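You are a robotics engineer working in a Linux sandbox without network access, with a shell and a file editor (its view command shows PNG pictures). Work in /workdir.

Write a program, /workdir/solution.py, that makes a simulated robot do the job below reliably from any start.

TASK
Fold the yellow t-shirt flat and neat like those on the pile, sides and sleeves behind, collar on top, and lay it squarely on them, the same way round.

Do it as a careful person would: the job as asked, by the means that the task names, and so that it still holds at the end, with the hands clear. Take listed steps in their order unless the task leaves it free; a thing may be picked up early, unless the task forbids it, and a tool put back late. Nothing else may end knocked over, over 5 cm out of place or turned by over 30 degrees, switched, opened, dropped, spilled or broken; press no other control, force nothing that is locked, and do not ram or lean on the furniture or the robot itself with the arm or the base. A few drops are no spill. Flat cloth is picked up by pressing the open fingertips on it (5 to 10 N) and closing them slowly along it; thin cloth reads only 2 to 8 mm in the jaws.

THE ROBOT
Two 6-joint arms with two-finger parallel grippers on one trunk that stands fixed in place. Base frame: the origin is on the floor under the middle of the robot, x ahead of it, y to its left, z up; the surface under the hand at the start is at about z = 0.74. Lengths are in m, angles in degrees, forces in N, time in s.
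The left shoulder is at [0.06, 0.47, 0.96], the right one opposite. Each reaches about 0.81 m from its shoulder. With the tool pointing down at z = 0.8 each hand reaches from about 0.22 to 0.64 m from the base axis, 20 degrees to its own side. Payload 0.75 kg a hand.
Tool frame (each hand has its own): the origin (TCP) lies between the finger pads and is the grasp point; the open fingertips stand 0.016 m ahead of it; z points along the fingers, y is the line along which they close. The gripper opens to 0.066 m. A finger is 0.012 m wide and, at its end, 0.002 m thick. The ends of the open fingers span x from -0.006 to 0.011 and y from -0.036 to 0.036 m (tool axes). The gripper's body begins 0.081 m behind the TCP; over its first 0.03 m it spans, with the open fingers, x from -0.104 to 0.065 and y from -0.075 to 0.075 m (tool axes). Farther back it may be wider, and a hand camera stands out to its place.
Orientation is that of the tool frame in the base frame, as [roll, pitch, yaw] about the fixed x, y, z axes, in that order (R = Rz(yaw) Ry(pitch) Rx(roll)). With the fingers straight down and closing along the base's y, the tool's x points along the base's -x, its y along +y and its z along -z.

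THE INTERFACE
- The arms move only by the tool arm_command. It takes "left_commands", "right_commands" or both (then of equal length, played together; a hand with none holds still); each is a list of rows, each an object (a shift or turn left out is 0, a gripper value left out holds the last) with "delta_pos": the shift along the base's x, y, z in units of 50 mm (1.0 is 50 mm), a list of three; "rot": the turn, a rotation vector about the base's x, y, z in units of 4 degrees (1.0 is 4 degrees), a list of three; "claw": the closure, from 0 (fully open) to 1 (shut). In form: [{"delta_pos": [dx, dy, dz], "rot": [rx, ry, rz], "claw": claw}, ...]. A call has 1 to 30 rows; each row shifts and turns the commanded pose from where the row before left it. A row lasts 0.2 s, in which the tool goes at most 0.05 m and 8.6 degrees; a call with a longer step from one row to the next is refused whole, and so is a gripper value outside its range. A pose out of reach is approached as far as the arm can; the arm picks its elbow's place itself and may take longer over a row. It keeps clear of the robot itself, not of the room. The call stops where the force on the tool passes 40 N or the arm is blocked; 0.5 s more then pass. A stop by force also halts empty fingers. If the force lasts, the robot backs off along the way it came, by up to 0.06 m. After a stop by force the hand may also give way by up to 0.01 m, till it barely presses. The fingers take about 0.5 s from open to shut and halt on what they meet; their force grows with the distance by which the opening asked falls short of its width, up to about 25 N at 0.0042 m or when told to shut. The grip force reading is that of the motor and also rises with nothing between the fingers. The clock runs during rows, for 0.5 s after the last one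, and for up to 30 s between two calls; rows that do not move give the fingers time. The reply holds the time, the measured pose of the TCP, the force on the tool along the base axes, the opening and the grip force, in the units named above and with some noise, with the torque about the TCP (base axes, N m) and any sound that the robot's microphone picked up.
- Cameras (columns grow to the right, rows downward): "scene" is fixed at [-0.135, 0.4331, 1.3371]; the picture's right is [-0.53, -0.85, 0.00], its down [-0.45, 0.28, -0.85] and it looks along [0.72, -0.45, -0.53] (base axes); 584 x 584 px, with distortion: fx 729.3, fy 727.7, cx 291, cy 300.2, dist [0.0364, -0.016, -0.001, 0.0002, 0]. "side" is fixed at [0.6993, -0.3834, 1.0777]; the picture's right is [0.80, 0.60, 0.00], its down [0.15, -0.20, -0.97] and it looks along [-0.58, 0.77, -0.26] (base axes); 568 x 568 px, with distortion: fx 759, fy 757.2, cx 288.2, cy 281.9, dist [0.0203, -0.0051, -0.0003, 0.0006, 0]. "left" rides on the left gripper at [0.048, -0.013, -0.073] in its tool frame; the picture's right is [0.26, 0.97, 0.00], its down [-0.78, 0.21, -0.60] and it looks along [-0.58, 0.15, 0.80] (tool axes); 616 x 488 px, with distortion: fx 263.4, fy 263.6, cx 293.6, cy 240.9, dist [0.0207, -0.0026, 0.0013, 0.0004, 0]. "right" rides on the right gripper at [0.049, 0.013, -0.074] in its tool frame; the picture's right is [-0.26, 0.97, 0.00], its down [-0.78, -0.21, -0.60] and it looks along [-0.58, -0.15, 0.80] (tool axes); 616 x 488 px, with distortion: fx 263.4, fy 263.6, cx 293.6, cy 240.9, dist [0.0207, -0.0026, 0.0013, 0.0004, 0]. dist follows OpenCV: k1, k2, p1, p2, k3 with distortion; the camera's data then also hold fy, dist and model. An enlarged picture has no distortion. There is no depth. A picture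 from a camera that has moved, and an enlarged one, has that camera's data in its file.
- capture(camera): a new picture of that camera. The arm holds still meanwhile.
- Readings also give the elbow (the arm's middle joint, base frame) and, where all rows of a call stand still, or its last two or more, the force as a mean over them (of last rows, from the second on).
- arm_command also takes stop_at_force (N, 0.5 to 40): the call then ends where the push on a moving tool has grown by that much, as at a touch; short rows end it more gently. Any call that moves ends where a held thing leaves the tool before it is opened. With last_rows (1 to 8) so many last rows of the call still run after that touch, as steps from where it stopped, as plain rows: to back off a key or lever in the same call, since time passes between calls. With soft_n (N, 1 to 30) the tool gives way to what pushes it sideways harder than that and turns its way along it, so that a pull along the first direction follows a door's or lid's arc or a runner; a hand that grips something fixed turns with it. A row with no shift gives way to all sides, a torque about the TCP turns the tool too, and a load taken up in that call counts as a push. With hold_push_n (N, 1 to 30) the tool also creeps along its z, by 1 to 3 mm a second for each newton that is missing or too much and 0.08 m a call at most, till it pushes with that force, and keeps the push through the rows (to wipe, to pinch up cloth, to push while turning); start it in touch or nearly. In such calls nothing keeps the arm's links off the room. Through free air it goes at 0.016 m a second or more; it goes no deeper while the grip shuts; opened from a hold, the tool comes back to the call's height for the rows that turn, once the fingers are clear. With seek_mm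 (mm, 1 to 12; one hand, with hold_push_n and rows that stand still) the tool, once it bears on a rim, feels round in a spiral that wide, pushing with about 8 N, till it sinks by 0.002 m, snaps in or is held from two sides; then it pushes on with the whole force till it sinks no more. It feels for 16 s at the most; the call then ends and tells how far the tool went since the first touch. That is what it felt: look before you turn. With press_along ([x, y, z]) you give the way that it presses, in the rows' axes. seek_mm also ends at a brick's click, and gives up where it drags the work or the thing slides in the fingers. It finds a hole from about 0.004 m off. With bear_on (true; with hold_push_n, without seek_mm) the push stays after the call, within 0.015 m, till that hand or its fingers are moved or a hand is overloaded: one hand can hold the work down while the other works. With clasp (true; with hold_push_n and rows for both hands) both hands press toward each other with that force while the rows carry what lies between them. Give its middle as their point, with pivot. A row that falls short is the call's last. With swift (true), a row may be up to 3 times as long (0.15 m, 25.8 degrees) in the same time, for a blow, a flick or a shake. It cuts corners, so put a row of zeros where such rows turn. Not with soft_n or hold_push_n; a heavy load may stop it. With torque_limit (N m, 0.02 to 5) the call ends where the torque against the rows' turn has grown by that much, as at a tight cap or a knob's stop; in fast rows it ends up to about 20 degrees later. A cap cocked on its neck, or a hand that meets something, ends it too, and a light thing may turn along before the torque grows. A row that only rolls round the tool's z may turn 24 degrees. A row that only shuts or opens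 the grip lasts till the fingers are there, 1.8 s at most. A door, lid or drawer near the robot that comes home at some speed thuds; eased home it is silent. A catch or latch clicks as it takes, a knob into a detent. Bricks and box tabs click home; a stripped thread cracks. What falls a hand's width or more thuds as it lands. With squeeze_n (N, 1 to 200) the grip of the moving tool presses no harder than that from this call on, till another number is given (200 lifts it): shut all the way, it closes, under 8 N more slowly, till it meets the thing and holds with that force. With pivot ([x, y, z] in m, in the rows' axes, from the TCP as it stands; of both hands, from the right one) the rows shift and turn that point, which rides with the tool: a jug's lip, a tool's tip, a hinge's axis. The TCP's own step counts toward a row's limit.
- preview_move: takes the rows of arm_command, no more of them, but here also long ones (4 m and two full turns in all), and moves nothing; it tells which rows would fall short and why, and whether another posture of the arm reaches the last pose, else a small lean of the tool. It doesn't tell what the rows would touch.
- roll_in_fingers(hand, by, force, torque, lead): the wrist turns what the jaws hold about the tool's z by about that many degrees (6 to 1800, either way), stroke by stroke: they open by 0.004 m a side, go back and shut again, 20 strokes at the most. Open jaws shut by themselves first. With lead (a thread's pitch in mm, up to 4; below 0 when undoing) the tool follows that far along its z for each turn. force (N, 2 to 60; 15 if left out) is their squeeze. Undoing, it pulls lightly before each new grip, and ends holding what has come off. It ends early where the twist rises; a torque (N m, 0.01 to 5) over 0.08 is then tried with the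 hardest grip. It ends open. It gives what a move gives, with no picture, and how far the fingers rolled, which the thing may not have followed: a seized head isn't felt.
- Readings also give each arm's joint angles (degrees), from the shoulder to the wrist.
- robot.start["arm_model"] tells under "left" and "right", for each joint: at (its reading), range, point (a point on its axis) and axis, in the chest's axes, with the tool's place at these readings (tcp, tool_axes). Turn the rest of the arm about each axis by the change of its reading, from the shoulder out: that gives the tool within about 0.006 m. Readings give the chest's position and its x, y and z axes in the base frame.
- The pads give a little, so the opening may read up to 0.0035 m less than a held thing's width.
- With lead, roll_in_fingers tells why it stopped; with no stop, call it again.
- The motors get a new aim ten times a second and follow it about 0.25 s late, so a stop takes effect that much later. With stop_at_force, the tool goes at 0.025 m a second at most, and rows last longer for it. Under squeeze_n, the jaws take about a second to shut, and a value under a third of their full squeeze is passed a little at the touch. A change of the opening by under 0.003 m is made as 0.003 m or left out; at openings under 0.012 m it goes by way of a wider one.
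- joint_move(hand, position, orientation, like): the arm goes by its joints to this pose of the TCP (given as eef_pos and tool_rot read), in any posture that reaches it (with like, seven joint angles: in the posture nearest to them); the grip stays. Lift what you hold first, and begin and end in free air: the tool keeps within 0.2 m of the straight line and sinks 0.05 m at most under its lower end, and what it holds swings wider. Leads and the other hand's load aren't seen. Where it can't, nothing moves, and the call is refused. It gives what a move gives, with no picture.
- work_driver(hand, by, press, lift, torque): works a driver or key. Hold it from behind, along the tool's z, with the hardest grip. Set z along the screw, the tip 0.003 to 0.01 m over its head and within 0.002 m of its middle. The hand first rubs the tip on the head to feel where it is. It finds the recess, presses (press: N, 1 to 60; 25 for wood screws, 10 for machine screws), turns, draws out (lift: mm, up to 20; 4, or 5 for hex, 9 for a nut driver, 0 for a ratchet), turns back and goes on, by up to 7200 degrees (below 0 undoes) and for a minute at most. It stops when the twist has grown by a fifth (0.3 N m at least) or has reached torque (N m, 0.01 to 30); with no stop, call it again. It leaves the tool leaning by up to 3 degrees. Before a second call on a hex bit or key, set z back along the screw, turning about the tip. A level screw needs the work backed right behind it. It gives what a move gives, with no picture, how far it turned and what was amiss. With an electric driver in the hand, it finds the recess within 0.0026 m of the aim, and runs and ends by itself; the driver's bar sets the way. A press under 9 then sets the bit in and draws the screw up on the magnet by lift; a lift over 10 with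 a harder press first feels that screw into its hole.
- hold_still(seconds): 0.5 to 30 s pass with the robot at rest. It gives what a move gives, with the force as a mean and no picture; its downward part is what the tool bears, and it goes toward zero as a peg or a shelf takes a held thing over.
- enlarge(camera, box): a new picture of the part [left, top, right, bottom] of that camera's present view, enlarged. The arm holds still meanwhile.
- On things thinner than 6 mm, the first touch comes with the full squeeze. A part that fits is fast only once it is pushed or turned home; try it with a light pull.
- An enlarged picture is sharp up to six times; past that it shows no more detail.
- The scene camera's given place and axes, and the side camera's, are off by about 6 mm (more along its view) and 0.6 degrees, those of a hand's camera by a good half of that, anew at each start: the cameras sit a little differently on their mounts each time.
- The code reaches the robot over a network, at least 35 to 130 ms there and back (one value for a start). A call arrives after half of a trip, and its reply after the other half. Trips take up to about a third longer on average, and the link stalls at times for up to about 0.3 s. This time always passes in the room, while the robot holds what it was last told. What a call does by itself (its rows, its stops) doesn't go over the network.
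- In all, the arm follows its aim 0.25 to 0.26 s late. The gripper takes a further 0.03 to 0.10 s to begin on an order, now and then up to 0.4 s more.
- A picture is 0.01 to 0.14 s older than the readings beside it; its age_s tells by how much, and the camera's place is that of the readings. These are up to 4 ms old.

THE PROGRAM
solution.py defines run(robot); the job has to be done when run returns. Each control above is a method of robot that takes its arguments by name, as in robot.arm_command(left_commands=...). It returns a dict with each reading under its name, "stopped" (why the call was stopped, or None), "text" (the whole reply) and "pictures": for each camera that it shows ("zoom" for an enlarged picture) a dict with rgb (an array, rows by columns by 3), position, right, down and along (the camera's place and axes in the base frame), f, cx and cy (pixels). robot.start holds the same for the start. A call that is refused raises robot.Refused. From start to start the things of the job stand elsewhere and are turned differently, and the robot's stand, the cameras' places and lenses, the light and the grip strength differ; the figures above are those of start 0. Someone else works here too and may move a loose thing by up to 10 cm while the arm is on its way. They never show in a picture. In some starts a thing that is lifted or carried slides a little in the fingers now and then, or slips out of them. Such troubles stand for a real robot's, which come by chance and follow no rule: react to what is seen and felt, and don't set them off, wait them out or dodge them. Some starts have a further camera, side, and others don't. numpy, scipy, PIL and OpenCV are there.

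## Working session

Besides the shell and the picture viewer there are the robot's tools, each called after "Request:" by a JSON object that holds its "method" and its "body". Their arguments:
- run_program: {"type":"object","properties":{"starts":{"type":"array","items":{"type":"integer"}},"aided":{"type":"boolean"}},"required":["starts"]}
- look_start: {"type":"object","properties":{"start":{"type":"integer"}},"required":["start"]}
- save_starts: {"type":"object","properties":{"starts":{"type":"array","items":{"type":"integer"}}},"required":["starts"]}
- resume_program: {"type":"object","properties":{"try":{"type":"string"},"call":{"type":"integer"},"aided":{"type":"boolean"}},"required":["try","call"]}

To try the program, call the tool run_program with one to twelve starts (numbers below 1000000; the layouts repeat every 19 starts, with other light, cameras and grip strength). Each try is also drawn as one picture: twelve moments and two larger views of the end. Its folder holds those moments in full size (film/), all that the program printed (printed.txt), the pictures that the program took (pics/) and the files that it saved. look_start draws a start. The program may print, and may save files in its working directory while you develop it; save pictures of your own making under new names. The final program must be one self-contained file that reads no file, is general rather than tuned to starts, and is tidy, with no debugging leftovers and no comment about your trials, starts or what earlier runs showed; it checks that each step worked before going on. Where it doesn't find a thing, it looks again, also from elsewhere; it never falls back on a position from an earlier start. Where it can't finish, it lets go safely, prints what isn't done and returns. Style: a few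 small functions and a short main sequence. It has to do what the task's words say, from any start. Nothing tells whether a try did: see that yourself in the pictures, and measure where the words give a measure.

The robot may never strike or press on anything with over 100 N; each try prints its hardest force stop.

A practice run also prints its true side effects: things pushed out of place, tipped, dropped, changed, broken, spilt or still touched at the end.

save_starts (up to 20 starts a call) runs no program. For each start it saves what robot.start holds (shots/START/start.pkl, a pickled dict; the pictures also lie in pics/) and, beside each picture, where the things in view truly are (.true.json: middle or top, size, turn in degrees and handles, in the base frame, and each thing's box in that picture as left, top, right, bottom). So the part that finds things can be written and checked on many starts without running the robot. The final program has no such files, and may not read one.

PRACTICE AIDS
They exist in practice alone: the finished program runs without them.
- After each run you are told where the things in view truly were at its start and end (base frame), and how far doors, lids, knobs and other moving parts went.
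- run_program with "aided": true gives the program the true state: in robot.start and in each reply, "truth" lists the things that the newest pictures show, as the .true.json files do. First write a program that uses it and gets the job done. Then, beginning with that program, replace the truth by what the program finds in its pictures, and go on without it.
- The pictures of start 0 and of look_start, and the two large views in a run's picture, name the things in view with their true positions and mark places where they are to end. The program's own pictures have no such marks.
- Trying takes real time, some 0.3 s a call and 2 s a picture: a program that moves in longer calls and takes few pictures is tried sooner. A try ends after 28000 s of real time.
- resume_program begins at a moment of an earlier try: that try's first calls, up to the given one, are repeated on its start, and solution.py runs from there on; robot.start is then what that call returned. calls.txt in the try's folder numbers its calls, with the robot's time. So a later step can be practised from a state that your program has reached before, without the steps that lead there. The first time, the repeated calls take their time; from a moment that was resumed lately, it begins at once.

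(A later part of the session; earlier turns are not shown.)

View /workdir/pics/m.png

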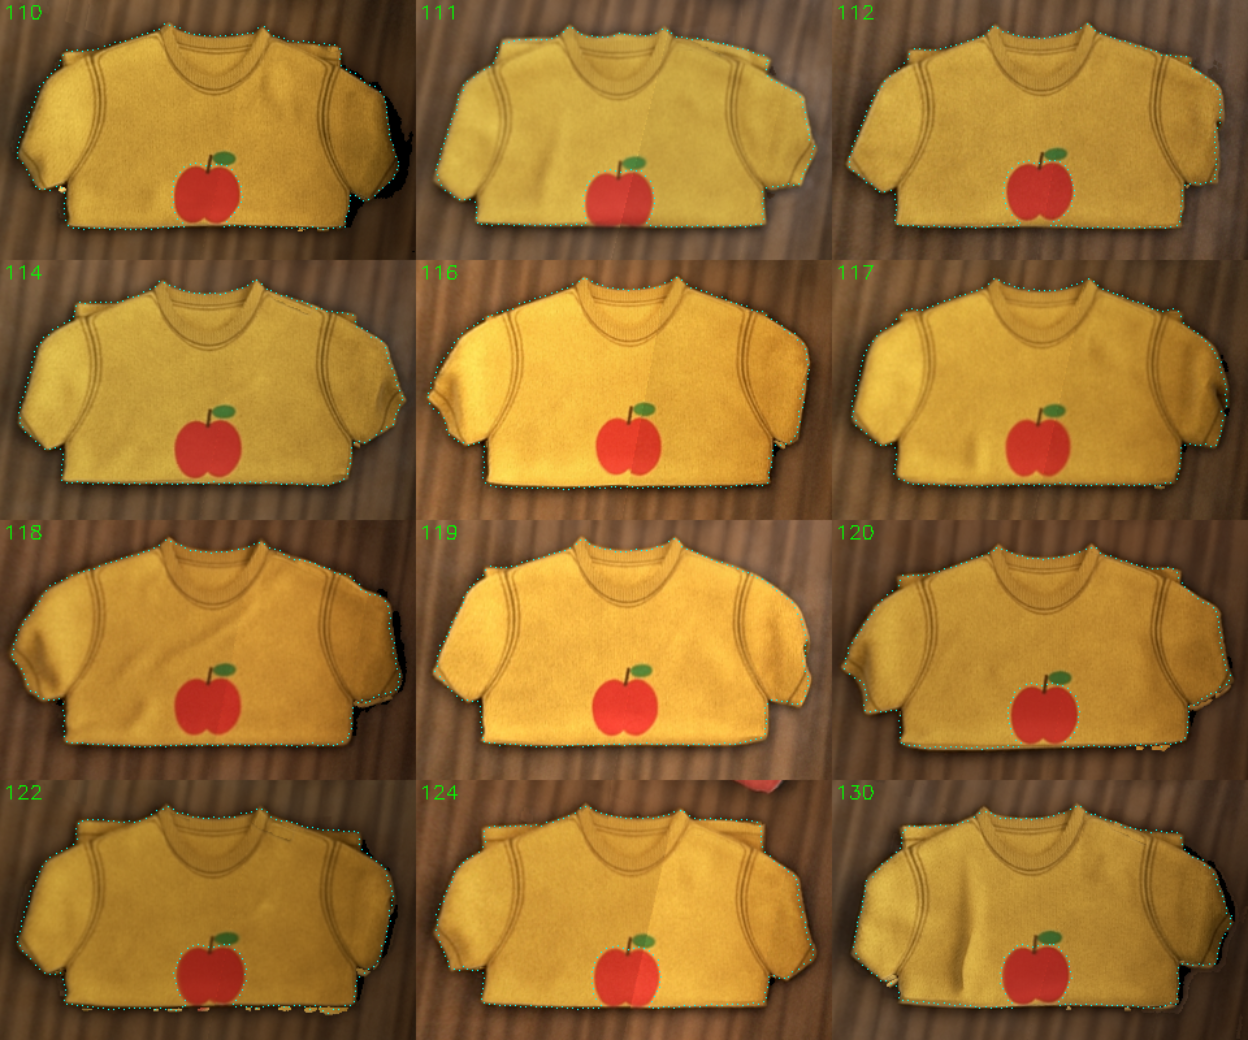

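```bash
cd /workdir; ls; wc -l src/a_base.py src/b_steps.py; cat src/a_base.py
```

```text
dev
pics
runs
shots
solution.py
src
start0
  376 src/a_base.py
  394 src/b_steps.py
  770 total
"""Fold the yellow t-shirt like those on the pile and lay it on them.

Both hands lift the shirt across its middle and lay it down with the hem behind. They then lift it along
its right fold line and lay it on the pile in a zigzag, which puts both sides and sleeves behind. The left
hand doesn't reach the pile, so the pile is slid toward the middle for this and slid back afterwards.
All collars are taken to point roughly away from the robot.

Lengths are in m and angles in degrees. On a shirt, u runs from the hem to the collar and v to the left.
A pose is a place for the fingertips with a yaw and a lean; a key gives a pose for each hand that moves.
"""
import contextlib

import cv2
import numpy as np
from scipy.optimize import least_squares
from scipy.spatial.transform import Rotation as Rot

HANDS = ("left", "right")
SIDE = {"left": 1, "right": -1}
SHOULDER = {"left": np.array([0.06, 0.47, 0.96]), "right": np.array([0.06, -0.47, 0.96])}
TABLE = 0.74
TIP = 0.016                         # fingertips ahead of the TCP
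WRIST, WRIST_REACH = 0.216, 0.58    # the wrist behind the fingertips, and at most from the shoulder
OPEN, EMPTY, FIRM = 0.066, 0.0012, 0.0026   # openings: wide, shut on nothing, shut on enough cloth
DOWN = [0, 0, -1]

HALF_OUTLINE = np.array([(0, 0.166), (0.261, 0.166), (0.246, 0.203), (0.341, 0.262), (0.398, 0.168),
                         (0.439, 0.064), (0.450, 0.056), (0.439, 0.033), (0.435, 0)])
OUTLINE = np.vstack([HALF_OUTLINE, HALF_OUTLINE[-2::-1] * [1, -1]])
LENGTH = 0.45
MIDDLE, FOLD = 0.216, 0.09          # the u of the fold across and the v of the side folds
PILE_LENGTH, PILE_WIDTH, PILE_HEIGHT = 0.229, 0.189, 0.042
HEIGHTS = {"open": 0.003, "halved": 0.005, "red": 0.036, "folded": 0.056}   # of each outline over the table

CELL, MAP_CORNER, MAP_SHAPE = 0.002, np.array([0.1, -0.8]), (400, 750)      # the map of the table
FINGERS = [[(-1.3, 0.18), (-0.36, -0.22), (-0.2, -0.12), (-0.37, 1), (-1.3, 1)],
           [(0.25, -0.4), (1.3, -0.43), (1.3, 1), (0.78, 1), (0.25, -0.19)]]   # in the right camera's view


class Failed(Exception):
    """A step can't be done."""


class Interrupted(Exception):
    """A step went wrong in a way that a fresh start may mend."""


def unit(heading):
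    return np.array([np.cos(np.radians(heading)), np.sin(np.radians(heading))])


class Frame:
    """A place and a heading on the table."""

    def __init__(self, origin, heading):
        self.origin, self.heading = np.array(origin[:2], float), heading
        self.axes = np.array([unit(heading), unit(heading + 90)])

    def at(self, u, v, height=0.0):
        return np.r_[self.origin + np.array([u, v]) @ self.axes, TABLE + height]

    def local(self, points):
        return (np.asarray(points)[..., :2] - self.origin) @ self.axes.T

    def shifted(self, u, v, turn=0):
        return Frame(self.at(u, v), self.heading + turn)

    def near(self, other, within):
        """Whether x, y and heading all differ by less than is given."""
        return all(np.abs(np.r_[self.origin - other.origin, self.heading - other.heading]) < within)


# ---------------------------------------------------------------- moving

def pose(point, yaw, lean=(0, 0)):
    """Fingertips at a point, pointing down, turned by yaw and leaning by so many degrees toward x and y."""
    return np.r_[point, yaw, lean].astype(float)


def rotation(p):
    return Rot.from_rotvec([p[5], -p[4], 0], degrees=True) * Rot.from_euler("yz", [180, p[3]], degrees=True)


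def in_reach(hand, p, way=None):
    """The pose, leaning away from the shoulder (along a way, if given) as far as the arm needs."""
    out = p[:2] - SHOULDER[hand][:2]
    way = out / np.linalg.norm(out) if way is None else way * np.sign(way @ out)
    p = p.copy()
    for _ in range(70):
        if np.linalg.norm(p[:3] - WRIST * rotation(p).apply([0, 0, 1]) - SHOULDER[hand]) <= WRIST_REACH:
            break
        p[4:] += way
    return p


def raised(key, by):
    return {h: p + [0, 0, by, 0, 0, 0] for h, p in key.items()}


def split_long(rows):
    """The same rows, each split where one hand's is longer than a row may be."""
    out = {h: [] for h in rows}
    for both in zip(*rows.values()):
        parts = 1 + int(max(max(np.linalg.norm(r["delta_pos"]), np.linalg.norm(r["rot"]) / 2.1) for r in both))
        for h, r in zip(rows, both):
            out[h] += [{**r, **{k: [x / parts for x in r[k]] for k in ("delta_pos", "rot")}}] * parts
    return out


class Arms:
    """Moves the hands through true poses, allowing for what their readings are off by."""

    def __init__(self, robot):
        self.robot, self.now = robot, robot.start
        self.model = robot.start["arm_model"]
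        self.error = {h: np.zeros(10) for h in HANDS}   # four joint angles, TCP shift, camera shift
        self.aim, self.pose = {}, {}                    # last commanded, in the readings' terms and in true ones
        self.settle(HANDS)

    def axes(self, hand):
        """Present axes of the joints that turn the arm, bend it, roll the forearm and roll the tool."""
        turn, axes, model = Rot.identity(), [], self.model[hand]
        for axis, at, angle in zip(model["axis"], model["at"], self.now[hand + "_joint angles"]):
            axes.append(turn.apply(axis))
            turn = Rot.from_rotvec(axes[-1] * (angle - at), degrees=True) * turn
        return np.array(axes)[[0, 1, 4, 6]]

    def place(self, hand):
        """Where the fingertips are."""
        turn = Rot.from_euler("xyz", self.now[hand + "_tool_rot"], degrees=True)
        turn = Rot.from_rotvec(self.error[hand][:4] @ self.axes(hand)) * turn
        return self.now[hand + "_eef_pos"] + self.error[hand][4:7] + turn.apply([0, 0, TIP])

    def width(self, hand):
        return self.now[hand + "_grip_width"]

    def settle(self, hands):
        """Go on from where the hands are read to be."""
        for h in hands:
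            turn = Rot.from_euler("xyz", self.now[h + "_tool_rot"], degrees=True)
            x, y, z = turn.apply([0, 0, 1])
            p = pose(self.place(h), 0, unit(np.degrees(np.arctan2(y, x))) * np.degrees(np.arccos(min(-z, 1))))
            yaw = (rotation(p).inv() * turn).as_rotvec(degrees=True)[2]
            last = self.pose[h][3] if h in self.pose else 0
            p[3] = last + (180 - yaw - last) % 360 - 180
            self.aim[h], self.pose[h] = (np.array(self.now[h + "_eef_pos"]), turn), p

    def send(self, rows, **options):
        self.now = self.robot.arm_command(**{h + "_commands": r for h, r in rows.items()}, **options)
        if self.now["stopped"]:
            self.settle(rows)
            raise Interrupted(self.now["stopped"])
        return self.now["text"]

    def row(self, hand, p, opening):
        """The command that leads from the last pose to this one."""
        place = p[:3] - rotation(p).apply([0, 0, TIP]) - self.error[hand][4:7]
        turn = Rot.from_rotvec(-self.error[hand][:4] @ self.axes(hand)) * rotation(p)
        (last_place, last_turn), self.aim[hand], self.pose[hand] = self.aim[hand], (place, turn), p
        shift, spin = place - last_place, (turn * last_turn.inv()).as_rotvec(degrees=True)
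        return {"delta_pos": (shift / 0.05).tolist(), "rot": (spin / 4).tolist(),
                **({} if opening is None else {"claw": 1 - opening / OPEN})}

    def move(self, *keys, step=0.045, opening=None, **options):
        """Go through keys, by at most a step in each row."""
        rows = {h: [] for h in keys[0]}
        for key in keys:
            ends = {h: (self.pose[h], in_reach(h, p)) for h, p in key.items()}
            count = max(int(max(np.linalg.norm((b - a)[:3]) / step, np.linalg.norm((b - a)[3:]) / 7)) + 1
                        for a, b in ends.values())
            for h, (a, b) in ends.items():
                rows[h] += [self.row(h, a + (b - a) * (i + 1) / count, opening) for i in range(count)]
        rows = split_long(rows)
        replies = [self.send({h: r[i:i + 30] for h, r in rows.items()}, **options)
                   for i in range(0, max(map(len, rows.values())), 30)]
        if "out of reach" in "".join(replies):
            self.settle(rows)

    def follow(self, *keys, axes, **options):
        """Go through keys, making up along each axis for that share of how far the soft joints now lag."""
        lag = {h: np.r_[np.clip(self.pose[h][:3] - self.place(h), -0.015, 0.015) * axes, 0, 0, 0] for h in keys[0]}
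        self.move(*[{h: p + lag[h] for h, p in key.items()} for key in keys], **options)

    def trim(self, key):
        """Make up for what the soft joints leave sideways between the hands and their poses."""
        for _ in range(2):
            miss = {h: (p[:3] - self.place(h)) * (1, 1, 0) for h, p in key.items()}
            if max(np.linalg.norm(m) for m in miss.values()) < 0.002:
                break
            self.move({h: self.pose[h] + np.r_[m, 0, 0, 0] for h, m in miss.items()})

    def press(self, hands, force, row=None, count=1):
        self.send({h: [row or {}] * count for h in hands}, hold_push_n=force, press_along=DOWN)
        self.level(hands)

    def level(self, hands):
        """Go on from the height that pressing has led to."""
        for h in hands:
            self.aim[h][0][2] = self.now[h + "_eef_pos"][2]
            self.pose[h][2] = self.place(h)[2]

    def touch(self, hands, force):
        """Creep down till the fingers bear on what is under them."""
        for count in (4, 2, 2, 2, 2):
            before = {h: self.place(h)[2] for h in hands}
            self.press(hands, force, count=count)
            if all(before[h] - self.place(h)[2] < 0.0015 and self.now[h + "_wrist_force"][2] > force for h in hands):
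                break


# ---------------------------------------------------------------- seeing

def sort_colours(rgb, fingers):
    """For each thing looked for, a picture that is 1 on it, -1 on what lies round it and near 0 elsewhere."""
    r, g, b = cv2.split(np.log(cv2.GaussianBlur(rgb.astype(np.float32), (0, 0), 0.8) + 6))
    yellow = (g - b > 0.45) & (g - b - 1.4 * (r - g) > 0.25)
    red = (r - g > 0.5) & (r - 2 * g + b > 0.35)
    teal = g - r > 0.35
    wood = (g - b > 0.14) & (r - g > 0.12) & (r > np.log(45)) & ~yellow & ~red
    signs = {"yellow": (yellow, wood | teal), "red": (red, wood | teal), "folded": (yellow, wood | teal | red)}
    return {name: np.select([own, fingers == 1, around], [1, 0, -1], -0.05).astype(np.float32)
            for name, (own, around) in signs.items()}


def blobs(mask):
    """The mask without its specks, and the outlines of what is left."""
    mask = cv2.morphologyEx(mask.astype(np.uint8), cv2.MORPH_OPEN, np.ones((3, 3), np.uint8))
    return mask, cv2.findContours(mask, cv2.RETR_EXTERNAL, cv2.CHAIN_APPROX_NONE)[0]


class View:
    """A hand camera's picture, sorted by colour, with the readings that go with it."""

    def __init__(self, arms, hand):
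        self.hand, self.axes, self.tcp = hand, arms.axes(hand), np.array(arms.now[hand + "_eef_pos"])
        picture = arms.robot.capture(camera=hand)["pictures"][hand]
        self.position = np.array(picture["position"])
        self.frame = np.array([picture[k] for k in ("right", "down", "along")])
        self.lens = np.array([[picture["f"], 0, picture["cx"]],
                              [0, picture.get("fy", picture["f"]), picture["cy"]], [0, 0, 1]])
        self.dist = np.array(picture.get("dist", np.zeros(5)), float)
        fingers = np.zeros(picture["rgb"].shape[:2], np.uint8)
        for finger in FINGERS:
            corners = np.array(finger) * [-SIDE[hand], 1] * picture["f"] + self.lens[:2, 2]
            cv2.fillPoly(fingers, [corners.astype(np.int32)], 1)
        self.seen = sort_colours(picture["rgb"], fingers)

    def camera(self, error):
        """The camera's true place and axes."""
        turn = Rot.from_rotvec(error[:4] @ self.axes)
        place = self.tcp + error[4:7] + turn.apply(self.position - self.tcp + error[7:] @ self.frame)
        return place, turn.apply(self.frame)

    def edge_rays(self):
        """Rays, in the camera's axes, to where yellow cloth borders on the table."""
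        pixels = [np.zeros((0, 2))]
        for line in (c[:, 0].astype(float) for c in blobs(self.seen["yellow"] == 1)[1] if cv2.contourArea(c) > 200):
            out = (np.roll(line, -3, 0) - np.roll(line, 3, 0))[:, ::-1] * [-1, 1]
            out /= np.linalg.norm(out, axis=1, keepdims=True) + 1e-9
            col, row = np.round(line + 5 * out).astype(int).T + 6
            pixels.append((line + 0.5 * out)[np.pad(self.seen["yellow"] == -1, 6)[row, col]])
        pixels = np.vstack(pixels)[::6]
        if not len(pixels):
            return np.zeros((0, 3))
        return np.c_[cv2.undistortPoints(pixels[:, None], self.lens, self.dist)[:, 0], np.ones(len(pixels))]

    def votes(self, error, colour, height):
        """A map of the plane at this height: above 0 where it shows the colour, below where it doesn't."""
        place, frame = self.camera(error)
        x, y = (np.indices(MAP_SHAPE, np.float32).T * CELL + (MAP_CORNER - place[:2]).astype(np.float32)).T
        drop = TABLE + height - place[2]
        right, down, along = (a[0] * x + a[1] * y + a[2] * drop for a in frame)
        a, b = right / np.maximum(along, 1e-3), down / np.maximum(along, 1e-3)
        r2 = np.minimum(a * a + b * b, 4)
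        bulge = 1 + self.dist[0] * r2 + self.dist[1] * r2 * r2
        col, row = (np.clip(c * bulge * self.lens[i, i] + self.lens[i, 2], -9, 9999).astype(np.float32)
                    for i, c in enumerate((a, b)))
        steepness = drop ** 2 / (drop ** 2 + x * x + y * y)
        return cv2.remap(self.seen[colour], col, row, cv2.INTER_LINEAR) * steepness ** 4


class Patch:
    """The largest patch of a colour in some views, as seen from above."""

    def __init__(self, arms, views, colour, height):
        self.colour, self.height = colour, height
        votes = self.votes(arms, views)
        mask, lines = blobs(votes > 0)
        line = max(lines, key=cv2.contourArea, default=np.zeros((1, 1, 2), np.int32))
        filled = cv2.drawContours(np.zeros_like(mask), [line], -1, 1, cv2.FILLED)
        self.centre = np.argwhere(filled).mean(0) * CELL + MAP_CORNER
        self.mask, self.clear = mask & filled, (votes < 0).astype(np.uint8) & (1 - filled)
        sure = cv2.dilate(self.clear, np.ones((7, 7), np.uint8))[line[:, 0, 1], line[:, 0, 0]] > 0
        self.edge = line[sure, 0, ::-1] * CELL + MAP_CORNER
        self.area = filled.sum() * CELL ** 2
        self.whole = self.area > 0.015 and sure.mean() > 0.85

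    def votes(self, arms, views):
        return sum(view.votes(arms.error[view.hand], self.colour, self.height) for view in views)

    def moved(self, arms, views):
        """Whether newer views show the patch's edge elsewhere."""
        votes = self.votes(arms, views)
        inside, beside = (cv2.erode(m, np.ones((13, 13), np.uint8)) == 1 for m in (self.mask, self.clear))
        return (inside & (votes < -0.1) | beside & (votes > 0.1)).sum() * CELL ** 2 > 0.0006


def outside(points):
    """How far each point (u, v) lies outside the open shirt's outline."""
    corners = OUTLINE @ [1, 1j]
    sides, off = np.roll(corners, -1) - corners, (points @ [1, 1j])[:, None] - corners
    distance = abs(off - np.clip((off / sides).real, 0, 1) * sides).min(1)
    encircled = abs(np.angle((off - sides) * off.conj()).sum(1)) > np.pi
    return np.where(encircled, -distance, distance)


def fit_shirt(patch, headings, halved=False):
    """The shirt's frame (at the hem's middle, were it open), with the u of its near end and its misfit."""
    points = patch.edge[::3]

    def misfit(x):
        uv = Frame(x, x[2]).local(points)
        return np.maximum(outside(uv), x[3] - uv[:, 0]) if halved else outside(uv)

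    def fit(heading):
        guess = Frame(patch.centre, heading)
        x = np.r_[guess.at(guess.local(points)[:, 0].max() - LENGTH, 0)[:2], heading, halved * LENGTH / 2]
        for soft in (0.01, 0.003):
            found = least_squares(misfit, x, x_scale=[0.01, 0.01, 2, 0.01], loss="cauchy", f_scale=soft, max_nfev=40)
            x = found.x
        return found

    x = min(map(fit, headings), key=lambda found: found.cost).x
    shirt = Frame(x, x[2])
    shirt.end, shirt.misfit = x[3], np.percentile(np.abs(misfit(x)), 80)
    return shirt


def fit_box(patch, heading):
    """The frame (at its middle), length and width of the rectangle round a patch, square to its sides."""
    def misfit(x):
        return (np.abs(Frame(x, x[2]).local(patch.edge[::2])) - x[3:] / 2).max(1)

    def bounds(heading):
        low, high = np.percentile(Frame((0, 0), heading).local(patch.edge), [0.5, 99.5], axis=0)
        return np.r_[Frame((0, 0), heading).at(*(low + high) / 2)[:2], heading, high - low]

    x = min((bounds(heading + turn) for turn in range(-45, 45, 2)), key=lambda x: x[3] * x[4])
    x = bounds(least_squares(misfit, x, x_scale=[0.01, 0.01, 2, 0.01, 0.01], loss="cauchy", f_scale=0.003).x[2])
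    box = Frame(x, x[2])
    box.length, box.width = x[3:]
    return box


def calibrate(arms, shirt, views):
    """What each hand's readings are off by, from views of the shirt lying open."""
    spread = np.tile(np.r_[np.radians([1.5, 1.5, 2.5, 2.5]), [0.003] * 3, 0.003, 0.003, 0.007], 2)
    seen = [(view, view.edge_rays()) for view in views]

    def errors(x):
        return dict(zip(HANDS, (x[:20] * spread).reshape(2, 10)))

    def cost(x, soft):
        frame, off = shirt.shifted(x[20] / 100, x[21] / 100, x[22]), []
        for view, rays in seen:
            place, axes = view.camera(errors(x)[view.hand])
            rays = rays @ axes
            ahead = rays * ((TABLE + HEIGHTS["open"] - place[2]) / np.minimum(rays[:, 2:], -0.05))
            off.append(outside(frame.local(place + ahead)) / np.linalg.norm(ahead, axis=1) / 0.012)
        off = np.concatenate(off)
        return np.r_[off / (1 + (off / soft) ** 2) ** 0.25, x[:20], x[20:] / 20]

    x = np.zeros(23)
    for soft in (3, 0.4):
        x = least_squares(cost, x, args=(soft,), max_nfev=8).x
    return errors(x)
```

```bash
cd /workdir; cat src/b_steps.py; cat src/d2.py; cat src/final.sh src/mk.sh
```

```text
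# ---------------------------------------------------------------- looking

SHIRT_LANES = {"left": 0.2, "right": -0.1}
REST = {"left": pose((0.36, 0.3, 1.05), -20), "right": pose((0.36, -0.4, 1.05), 20)}


def look(arms, key):
    arms.move(key, key, opening=OPEN)
    return [View(arms, h) for h in key]


def scan(arms, lanes):
    """Views from three stops along a lane (its y) for each hand named."""
    stops = [(0.33, -12), (0.40, -3), (0.47, 6)]
    if np.mean([arms.pose[h][0] for h in lanes]) > 0.4:
        stops.reverse()
    return [view for x, lean in stops
            for view in look(arms, {h: pose((x, y, 1.095), -20 * SIDE[h], (lean, 0)) for h, y in lanes.items()})]


def find(arms, colour, height, lanes):
    """The patch of a colour and the views of it; looks from other lanes where it isn't seen whole."""
    views = []
    for shift in (0, -0.08, 0.08):
        views += scan(arms, {h: y + shift for h, y in lanes.items()})
        patch = Patch(arms, views, colour, height)
        if patch.whole:
            return patch, views
    raise Interrupted("the %s t-shirt isn't in full view" % colour)


def find_open_shirt(arms):
    """Measure the shirt as it lies open, and with it the hands' own errors."""
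    patch, views = find(arms, "yellow", HEIGHTS["open"], SHIRT_LANES)
    views += look(arms, {h: pose((0.42, 0.07 + 0.23 * side, 1.07), -80 * side, (2, -10 * side))
                         for h, side in SIDE.items()})
    shirt, known = fit_shirt(patch, range(-60, 61, 30)), arms.error
    arms.error = calibrate(arms, shirt, views)
    patch = Patch(arms, views, "yellow", HEIGHTS["open"])
    shirt = fit_shirt(patch, [shirt.heading]) if patch.whole else None
    note("open", shirt=shirt, misfit=shirt.misfit, patch=patch)
    if not shirt or shirt.misfit > 0.012:
        arms.error = known
        raise Interrupted("the yellow t-shirt doesn't lie open and flat")
    return shirt, patch


def find_halved_shirt(arms):
    patch, _ = find(arms, "yellow", HEIGHTS["halved"], SHIRT_LANES)
    shirt = fit_shirt(patch, range(-100, 21, 20), halved=True)
    note("half", shirt=shirt, fold=shirt.end, misfit=shirt.misfit, area=patch.area, patch=patch)
    if patch.area < 0.06 or shirt.misfit > 0.04 or abs(shirt.end - MIDDLE) > 0.04:
        raise Interrupted("the yellow t-shirt doesn't lie flat and folded in half")
    return shirt, patch


class Pile:
    """The pile's frame, kept up to date from pictures of the shirt on its top."""

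    def __init__(self, arms):
        self.arms, self.colour = arms, "red"
        self.offset = (0, 0, 0)     # of the pile from the shirt on its top
        self.home = None            # where it lay before it was first pushed
        self.frame = self.top = self.patch = None

    def measure(self):
        lane = min(self.frame.origin[1], -0.1) if self.frame else REST["right"][1]
        self.patch, _ = find(self.arms, self.colour, HEIGHTS[self.colour], {"right": lane})
        self.top = fit_box(self.patch, self.frame.heading if self.frame else 0)
        note("pile" if self.colour == "red" else "result", shirt=self.top, length=self.top.length, width=self.top.width, patch=self.patch)
        if self.colour == "red" and max(abs(self.top.length - PILE_LENGTH), abs(self.top.width - PILE_WIDTH)) > 0.03:
            raise Interrupted("the pile's outline isn't clear")
        self.frame = self.top.shifted(*self.offset)

    def covered(self):
        """Go by the yellow shirt from now on; returns how far its corners lie off the pile's edges."""
        frame, self.colour = self.frame, "folded"
        self.measure()
        self.frame, self.offset = frame, (*self.top.local(frame.origin), frame.heading - self.top.heading)
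        corners = [self.top.at(u * self.top.length, v * self.top.width) for u in (-0.5, 0.5) for v in (-0.5, 0.5)]
        note("offset", at=frame.local(self.top.origin), turn=self.top.heading - frame.heading, corners=np.abs(frame.local(corners)) - [PILE_LENGTH / 2, PILE_WIDTH / 2])
        return np.abs(np.abs(frame.local(corners)) - [PILE_LENGTH / 2, PILE_WIDTH / 2]).max()


# ---------------------------------------------------------------- handling cloth

def approach(arms, key, patch, opening):
    """Bring the fingertips just over their places, if the patch still lies where it was seen."""
    if patch.moved(arms, look(arms, raised(key, 0.08))):
        raise Interrupted("the %s t-shirt has been moved" % patch.colour)
    arms.follow(raised(key, 0.012), axes=(0, 0, 0.5), step=0.025, opening=opening)
    arms.trim(key)


def pinch(arms, key, patch, opening):
    """Press the open fingertips on the cloth and shut them; a hand that gets too little tries again."""
    approach(arms, key, patch, opening)
    empty = key
    for force in (8, 9, 10):
        arms.touch(empty, force)
        arms.press(empty, force, {"claw": 1})
        note("pinch", widths=[arms.width(h) for h in key], miss=[arms.place(h) - key[h][:3] for h in key])
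        empty = {h: p for h, p in key.items() if arms.width(h) < FIRM}
        if not empty:
            return
        arms.move(*[raised(empty, by) for by in (0.002, 0.002, 0.025, 0.012)], opening=opening + 0.005)
    raise Interrupted("the fingers missed the cloth")


def carry(arms, *keys, step=0.03):
    """Go through keys and check that both hands still hold the cloth."""
    arms.move(*keys, step=step)
    if min(map(arms.width, HANDS)) < EMPTY:
        raise Interrupted("the cloth slipped from the fingers")


def let_go(arms, hands, opening, away):
    """Open a little, then draw the fingers out up and away."""
    start = {h: arms.pose[h] for h in hands}
    arms.move({h: p + np.r_[0.2 * away, 0, 0, 0, 0] for h, p in start.items()}, step=0.0015, opening=opening)
    arms.move(*[{h: p + np.r_[away, up, 0, 0, 0] for h, p in start.items()} for up in (0.04, 0.1)], step=0.025)


def withdraw(arms):
    """Put down what is held, and bring both hands up and to rest."""
    holding = [h for h in HANDS if EMPTY < arms.width(h) < 0.015]
    if holding:
        arms.move({h: raised(arms.pose, min(TABLE + 0.07 - arms.pose[h][2], 0))[h] for h in holding}, step=0.03)
        let_go(arms, holding, 0.03, np.zeros(2))
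    arms.move({h: raised(arms.pose, max(TABLE + 0.2 - arms.pose[h][2], 0))[h] for h in HANDS}, REST, opening=OPEN)


def drag(arms, patch, start, goal, handles):
    """Turn and shift the cloth under both hands, which keep it taut; a short way back smooths it again."""
    shift, turn = goal.origin - start.origin, goal.heading - start.heading

    def key(part, heights):
        frame, taut = Frame(start.origin + part * shift, start.heading + part * turn), 1 + 0.03 * min(1, 4 * part)
        return {h: pose(frame.at(*taut * np.array(handles[h]), heights[h]), frame.heading + 20) for h in HANDS}

    approach(arms, key(0, dict.fromkeys(HANDS, patch.height)), patch, 0.03)
    arms.touch(HANDS, 5)
    heights = {h: arms.pose[h][2] - TABLE for h in HANDS}
    count = int(max(abs(turn) / 4, np.linalg.norm(shift) / 0.02)) + 2
    parts = np.r_[np.linspace(0, 1.14, count)[1:], np.linspace(1.14, 0.99, 5)[1:]]
    arms.move(*[key(part, heights) for part in parts], hold_push_n=5, press_along=DOWN)
    arms.level(HANDS)
    arms.move(raised(arms.pose, 0.1))


# ---------------------------------------------------------------- sliding the pile
# A push goes ahead (1, -1, i or -i, as u + iv) so far, along an arc on which the pile turns (radians).

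PUSH_LEAN = 14


def push_spot(ahead, far, turn):
    """Where on the pile's edge a push has to bear, as u + iv."""
    half = np.where(np.real(ahead) != 0, PILE_LENGTH, PILE_WIDTH) / 2
    return -ahead * (half + 0.009j * turn / (far + 1e-9))


def rate_pushes(pile, goal, within, aheads, fars, turns):
    """The cost of each of many runs of pushes, and whether the right hand reaches its first one."""
    place, heading = complex(*pile.frame.origin), np.radians(pile.frame.heading)
    rightmost, cost, by_right = min(place.imag, goal.origin[1], -0.52) - 0.02, 0, []
    least_lean = -10 if pile.colour == "red" else 10

    def wrists(lean):
        back = WRIST * np.sin(np.radians(lean))
        return np.array([at + (spot - (back + gap) * ahead) * np.exp(1j * angle)
                         for at, angle, gap in ((*start, 0.04), (place, heading, 0))])

    def reach(hand, lean):
        return abs(wrists(lean) - complex(*SHOULDER[hand][:2]))

    for ahead, far, turn in zip(aheads, fars, turns):
        spot, start = push_spot(ahead, far, turn), (place, heading)
        place, heading = place + far * ahead * np.exp(1j * (heading + turn / 2)), heading + turn
        longest = WRIST_REACH - 0.015 * bool(by_right)
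        left, at_ease = (reach("left", lean).max(0) < longest for lean in (36, 29))
        right = (reach("right", least_lean).max(0) < longest) & (reach("right", PUSH_LEAN).min(0) > 0.16)
        free = ((wrists(25).real.min(0) > 0.18 + 0.07 * abs(ahead.imag)) & (place.real > 0.31)
                & (rightmost < place.imag) & (place.imag < -0.08) & (abs(heading) < 0.8))
        effort = 3 + 3 * far + abs(turn) + abs(ahead.real) + 6 * ~(at_ease | right)
        cost = cost + (far > 0) * (effort + 1e6 * ~(free & (left | right)))
        by_right.append(right)
    misses = [place.real - goal.origin[0], place.imag - goal.origin[1], np.degrees(heading) - goal.heading]
    cost += sum(2 * (miss / most) ** 2 + 6 * (miss / most) ** 4 for miss, most in zip(misses, within))
    return cost, by_right[0]


def plan_push(pile, goal, within):
    """The hand for and the first of up to three pushes that bring the pile to a goal, bred from random ones."""
    rng, shape = np.random.default_rng(0), (3, 40000)
    aheads, bends = rng.choice([1j, -1j, 1, -1], shape, p=[0.4, 0.4, 0.1, 0.1]), rng.uniform(-1, 1, shape)
    fars = rng.uniform(0.02, 0.35, shape) * (rng.random(shape) < [[1], [0.8], [0.4]])
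    best = np.arange(shape[1])
    for spread in (0, 0.25, 0.15, 0.08, 0.04):
        aheads, fars, bends = aheads[:, best], fars[:, best], bends[:, best]
        fars = np.clip(fars * np.exp(spread * rng.normal(size=shape)), 0.02 * (fars > 0), 0.35)
        bends = np.clip(bends + spread * rng.normal(size=shape), -1, 1)
        turns = bends * fars * np.where(aheads.real == 0, 1, 0.5) * [[5], [4.2], [4.2]]
        cost, by_right = rate_pushes(pile, goal, within, aheads, fars, turns)
        best = np.tile(np.argsort(cost)[:1000], 40)
    i = best[0]
    note("plan", cost=cost[i], arcs=[[a.real, a.imag, f, np.degrees(t)] for a, f, t in zip(aheads[:, i], fars[:, i], turns[:, i]) if f])
    if cost[i] > 1e6:
        raise Failed("no hand reaches the pile to slide it")
    return "right" if by_right[i] else "left", aheads[0, i], fars[0, i], turns[0, i]


def arc(frame, ahead, far, turn):
    """The frames that a push leads through."""
    count, frames = int(far / 0.015) + 1, [frame]
    step = far * ahead / count / np.sinc(turn / 2 / np.pi) * np.exp(0.5j * turn / count)
    for _ in range(count):
        frames.append(frames[-1].shifted(step.real, step.imag, np.degrees(turn) / count))
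    return frames


def feel_table(arms, hand):
    """Touch the table; returns the height at which the fingers glide just clear of it."""
    arms.touch([hand], 6)
    note("z0", z=arms.place(hand)[2] - TABLE)
    if arms.place(hand)[2] - TABLE > 0.029:
        raise Interrupted("the fingers don't get down to the table")
    return max(arms.place(hand)[2] - TABLE + 0.006, 0.005)


def push(arms, pile, hand, ahead, far, turn):
    """Push the pile by the foot of one edge with the open fingers."""
    spot, frames, lean = push_spot(ahead, far, turn), arc(pile.frame, ahead, far, turn), PUSH_LEAN

    def key(frame, gap, height):
        at, yaw = spot - gap * ahead, frame.heading + 90 * ahead.imag
        way = np.array([ahead.real, ahead.imag]) @ frame.axes
        return {hand: in_reach(hand, pose(frame.at(at.real, at.imag, height), yaw, lean * way), way)}

    if hand == "left":
        lean = max(lean, np.linalg.norm(key(frames[-1], 0, 0)[hand][4:]))
        arms.move({"right": REST["right"]})
    note("push", hand=SIDE[hand], ahead=[ahead.real, ahead.imag], far=far, aside=0, turn=np.degrees(turn), goal=frames[-1])
    approach(arms, key(frames[0], 0.04, 0.002), pile.patch, OPEN)
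    glide = feel_table(arms, hand)
    arms.move(key(frames[0], 0.04, glide + 0.025), key(frames[0], 0.035, glide + 0.01))
    arms.follow(key(frames[0], 0.016, glide), axes=(0.5, 0.5, 0.5))
    pile.home = pile.home or pile.frame
    for i in range(0, len(frames), 3):
        height, high = arms.pose[hand][2] - TABLE, arms.place(hand)[2] - TABLE - glide
        note("z", z=high + glide, lag=height - high - glide, f=np.round(arms.now[hand + "_wrist_force"]))
        if high > 0.006 and i > 0:      # fingers that sink while they push jam the pile: back off to sink
            arms.move(key(frames[i - 1], 0.022, height))
            height -= high
            arms.move(key(frames[i - 1], 0.022, height))
        heights = np.linspace(height, height + max(-0.8 * high, 0.0005), 4)[1:]
        pile.frame = frames[i:i + 3][-1]
        arms.follow(*[key(frame, 0, z) for frame, z in zip(frames[i:i + 3], heights)], axes=(0.5, 0.5, 0))
    note("pushed", miss=arms.place(hand) - key(frames[-1], 0, 0)[hand][:3], lean=np.linalg.norm(arms.pose[hand][4:]))
    arms.follow(key(frames[-1], 0.035, glide + 0.01), key(frames[-1], 0.04, 0.12), axes=(0, 0, 1))
    if hand == "left":
        arms.move({"left": REST["left"]})


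def slide_pile(arms, pile, goal, within):
    """Push and measure the pile till it lies near a goal."""
    for tries in range(7):
        if pile.frame.near(goal, np.multiply(within, 1 + 0.1 * max(tries - 3, 0))):
            return
        push(arms, pile, *plan_push(pile, goal, within))
        pile.measure()
    if not pile.frame.near(goal, np.multiply(within, 1.4)):
        raise Failed("the pile won't slide to its place")


# ---------------------------------------------------------------- the steps

HALVED = Frame((0.33, 0.1), 0)      # the middle of the fold across, once it is made
TURNED = Frame((0.45, 0.16), -85)   # the middle of the halved shirt, when its right fold line is picked up


def fold_in_half(arms):
    """Lift the shirt across its middle and lay it down toward the robot, with the hem behind."""
    shirt, patch = find_open_shirt(arms)

    def key(frame, u, height, tip=0, half=0.152):
        return {h: in_reach(h, pose(frame.at(u, side * half, height), frame.heading - 90 * side,
                                    np.array([tip, -8 * side]) @ frame.axes), frame.axes[0])
                for h, side in SIDE.items()}

    pinch(arms, key(shirt, MIDDLE, HEIGHTS["open"], half=0.15), patch, 0.045)
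    carry(arms, key(shirt, MIDDLE + 0.03, 0.13), key(HALVED, 0.24, 0.27), step=0.04)
    note("hang1", widths=[arms.width(h) for h in HANDS], z=[arms.place(h)[2] for h in HANDS])
    carry(arms, *[key(HALVED, u, z, 10) for u, z in ((0.22, 0.205), (0.13, 0.155), (0.03, 0.05), (0, 0.012))])
    note("laid", widths=[arms.width(h) for h in HANDS])
    let_go(arms, HANDS, 0.025, -0.012 * HALVED.axes[0])


def turn_shirt(arms, within=(0.03, 0.025, 12)):
    """Slide the halved shirt round till both hands reach its right fold line and the pile has room."""
    for _ in range(4):
        shirt, patch = find_halved_shirt(arms)
        middle = shirt.shifted(0.33, 0)
        if middle.near(TURNED, within):
            return shirt, patch
        drag(arms, patch, middle, TURNED, {"left": (-0.06, 0.11), "right": (0.04, -0.11)})
    raise Failed("the yellow t-shirt won't slide round")


def fetch_pile(arms, pile):
    """Slide the pile to where both hands reach over it."""
    arms.move(REST)
    pile.measure()
    goal = Frame((np.clip(pile.frame.origin[0] - 0.04, 0.39, 0.42), -0.12), -18)
    slide_pile(arms, pile, goal, (0.03, 0.018, 13))


def fold_onto_pile(arms, pile):
    """Lift the shirt by its right fold line, lay its left side on the pile and bring the rest back over it."""
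    shirt, patch = turn_shirt(arms, (0.045, 0.04, 18))
    ends = {"left": shirt.end + 0.02, "right": min(0.39, 2 * shirt.end - 0.03)}     # the right hand holds the hem too
    top = pile.frame.shifted(0.0015, 0.002, -1.5).shifted(-PILE_LENGTH / 2 - shirt.end, 0)
    between = Frame((shirt.at(0.3, 0) + top.at(0.3, 0)) / 2, (shirt.heading + top.heading) / 2).shifted(-0.3, 0)

    def key(frame, v, height, tip=0, skew=0, taut=0.002, way=None):
        return {h: in_reach(h, pose(frame.at(u - SIDE[h] * taut, v + skew * (h == "left"), height), frame.heading,
                                    np.array([4 + 10 * SIDE[h], tip]) @ frame.axes), way) for h, u in ends.items()}

    def over(v, height, **options):
        return key(top, v, PILE_HEIGHT + height, **options)

    pinch(arms, key(shirt, -FOLD, HEIGHTS["halved"], taut=0, way=shirt.axes[0]), patch, 0.05)
    carry(arms, key(shirt, 0.03 - FOLD, 0.15), key(shirt, -0.04, 0.25), key(between, 0, 0.385), over(-0.08, 0.35),
          step=0.04)
    note("hang2", widths=[arms.width(h) for h in HANDS], miss=[arms.place(h) - arms.pose[h][:3] for h in HANDS], lean=[np.linalg.norm(arms.pose[h][4:]) for h in HANDS])
    # The stiff folded end leads on a shallow slope, so that it trails on the pile and doesn't buckle.
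    carry(arms, over(-0.078, 0.335), over(-0.034, 0.278, skew=0.008), over(0.02, 0.25, skew=0.016),
          over(0.119, 0.19, skew=0.037))
    carry(arms, over(0.06, 0.125, tip=10), over(0.01, 0.075, tip=15), over(-0.053, 0.048, tip=15))
    arms.follow(over(-0.07, 0.02, tip=15, skew=-0.009), axes=(0.7, 0.7, 0.7), step=0.02)
    note("on pile", widths=[arms.width(h) for h in HANDS], lean=[arms.pose[h][4:] @ top.axes.T for h in HANDS])
    let_go(arms, HANDS, 0.03, -0.015 * top.axes[1])
    arms.move({"left": REST["left"]})


def pat_flat(arms, pile):
    """Pat the folded end flat and check that the shirt lies squarely on the pile."""
    pile.covered()
    u, heading = 0.016 - pile.top.length / 2, pile.top.heading
    arms.move(*[{"right": pose(pile.top.at(u, v, PILE_HEIGHT + 0.004 + up), heading)}
                for v in (0.048, 0.02, -0.015, -0.048) for up in (0.05, 0.01, 0, 0, 0.04, 0.07)])
    if pile.covered() > 0.025:
        raise Failed("the yellow t-shirt doesn't lie squarely on the pile")


def return_pile(arms, pile):
    """Slide the pile back to where it lay and take the hands away."""
    if pile.home:
        pile.measure()
        slide_pile(arms, pile, pile.home, (0.025, 0.025, 15))
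    withdraw(arms)


def attempt(step, arms, *things):
    """Do a step, letting go and starting it afresh where it is interrupted; tells whether it got done."""
    for _ in range(4):
        try:
            step(arms, *things)
            return True
        except (Failed, Interrupted, arms.robot.Refused) as error:
            why = error
            note("again: %s" % error)
        with contextlib.suppress(Interrupted, arms.robot.Refused):
            arms.settle(HANDS)
            withdraw(arms)
        if isinstance(why, Failed):
            break
    print("Not done: %s (%s)." % (step.__name__.replace("_", " "), why))
    return False


def run(robot):
    arms = Arms(robot)
    pile = Pile(arms)
    folded = (attempt(fold_in_half, arms)
              and attempt(turn_shirt, arms)
              and attempt(fetch_pile, arms, pile)
              and attempt(fold_onto_pile, arms, pile)
              and attempt(pat_flat, arms, pile))
    attempt(return_pile, arms, pile)
    if not folded:
        print("Not done: the yellow t-shirt doesn't lie neatly folded on the pile.")
def variants(n): return dict(n=n)
SNAP=()
_fetch=fetch_pile
def fetch_pile(arms, pile):
    _fetch(arms, pile)
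    arms.move({"right": REST["right"]})
    top=pile.frame
    for v,back,up in ((0.05,0.04,0.12),(-0.075,0.04,0.12)):
        rel=in_reach("left", pose(top.at(-0.094, v, PILE_HEIGHT+0.03), top.heading, np.array([14, 15]) @ top.axes))
        p=pose(top.at(-0.094-back, v, PILE_HEIGHT+up), top.heading, rel[4:])
        views=look(arms, {"left": p}); patch=Patch(arms, views, "red", HEIGHTS["red"]); uv=top.local(patch.edge)
        half=np.array([pile.top.length, pile.top.width])/2
        def mis(x): return (np.abs(top.shifted(x[0],x[1],x[2]).local(patch.edge))-half).max(1)
        x=least_squares(mis,[0,0,0],x_scale=[0.01,0.01,2],loss="cauchy",f_scale=0.003).x
        near=uv[(uv[:,0]>-0.09)&(uv[:,0]<-0.03)]
        note("leftsees", fit=x, at=top.local(top.shifted(*x).at(-0.094,0)), n=len(uv), sides=[np.median(near[near[:,1]>0.05][:,1]) if (near[:,1]>0.05).any() else 0, np.median(near[near[:,1]<-0.05][:,1]) if (near[:,1]<-0.05).any() else 0], lean=arms.pose["left"][4:])
        cv2.imwrite('cam_left_%02d_see.jpg'%DEV['n'], views[0].rgb[:,:,::-1])
    arms.move({"left": REST["left"]})
#!/bin/bash
cd /workdir/src; cat a_base.py b_steps.py | grep -vE '^\s*note\(' > ../solution.py; python -m py_compile ../solution.py; rm -rf ../__pycache__
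#!/bin/bash
cd /workdir/src; cat a_base.py b_steps.py z_dev.py $@ > ../solution.py; python -c "import ast;ast.parse(open('/workdir/solution.py').read())"
```

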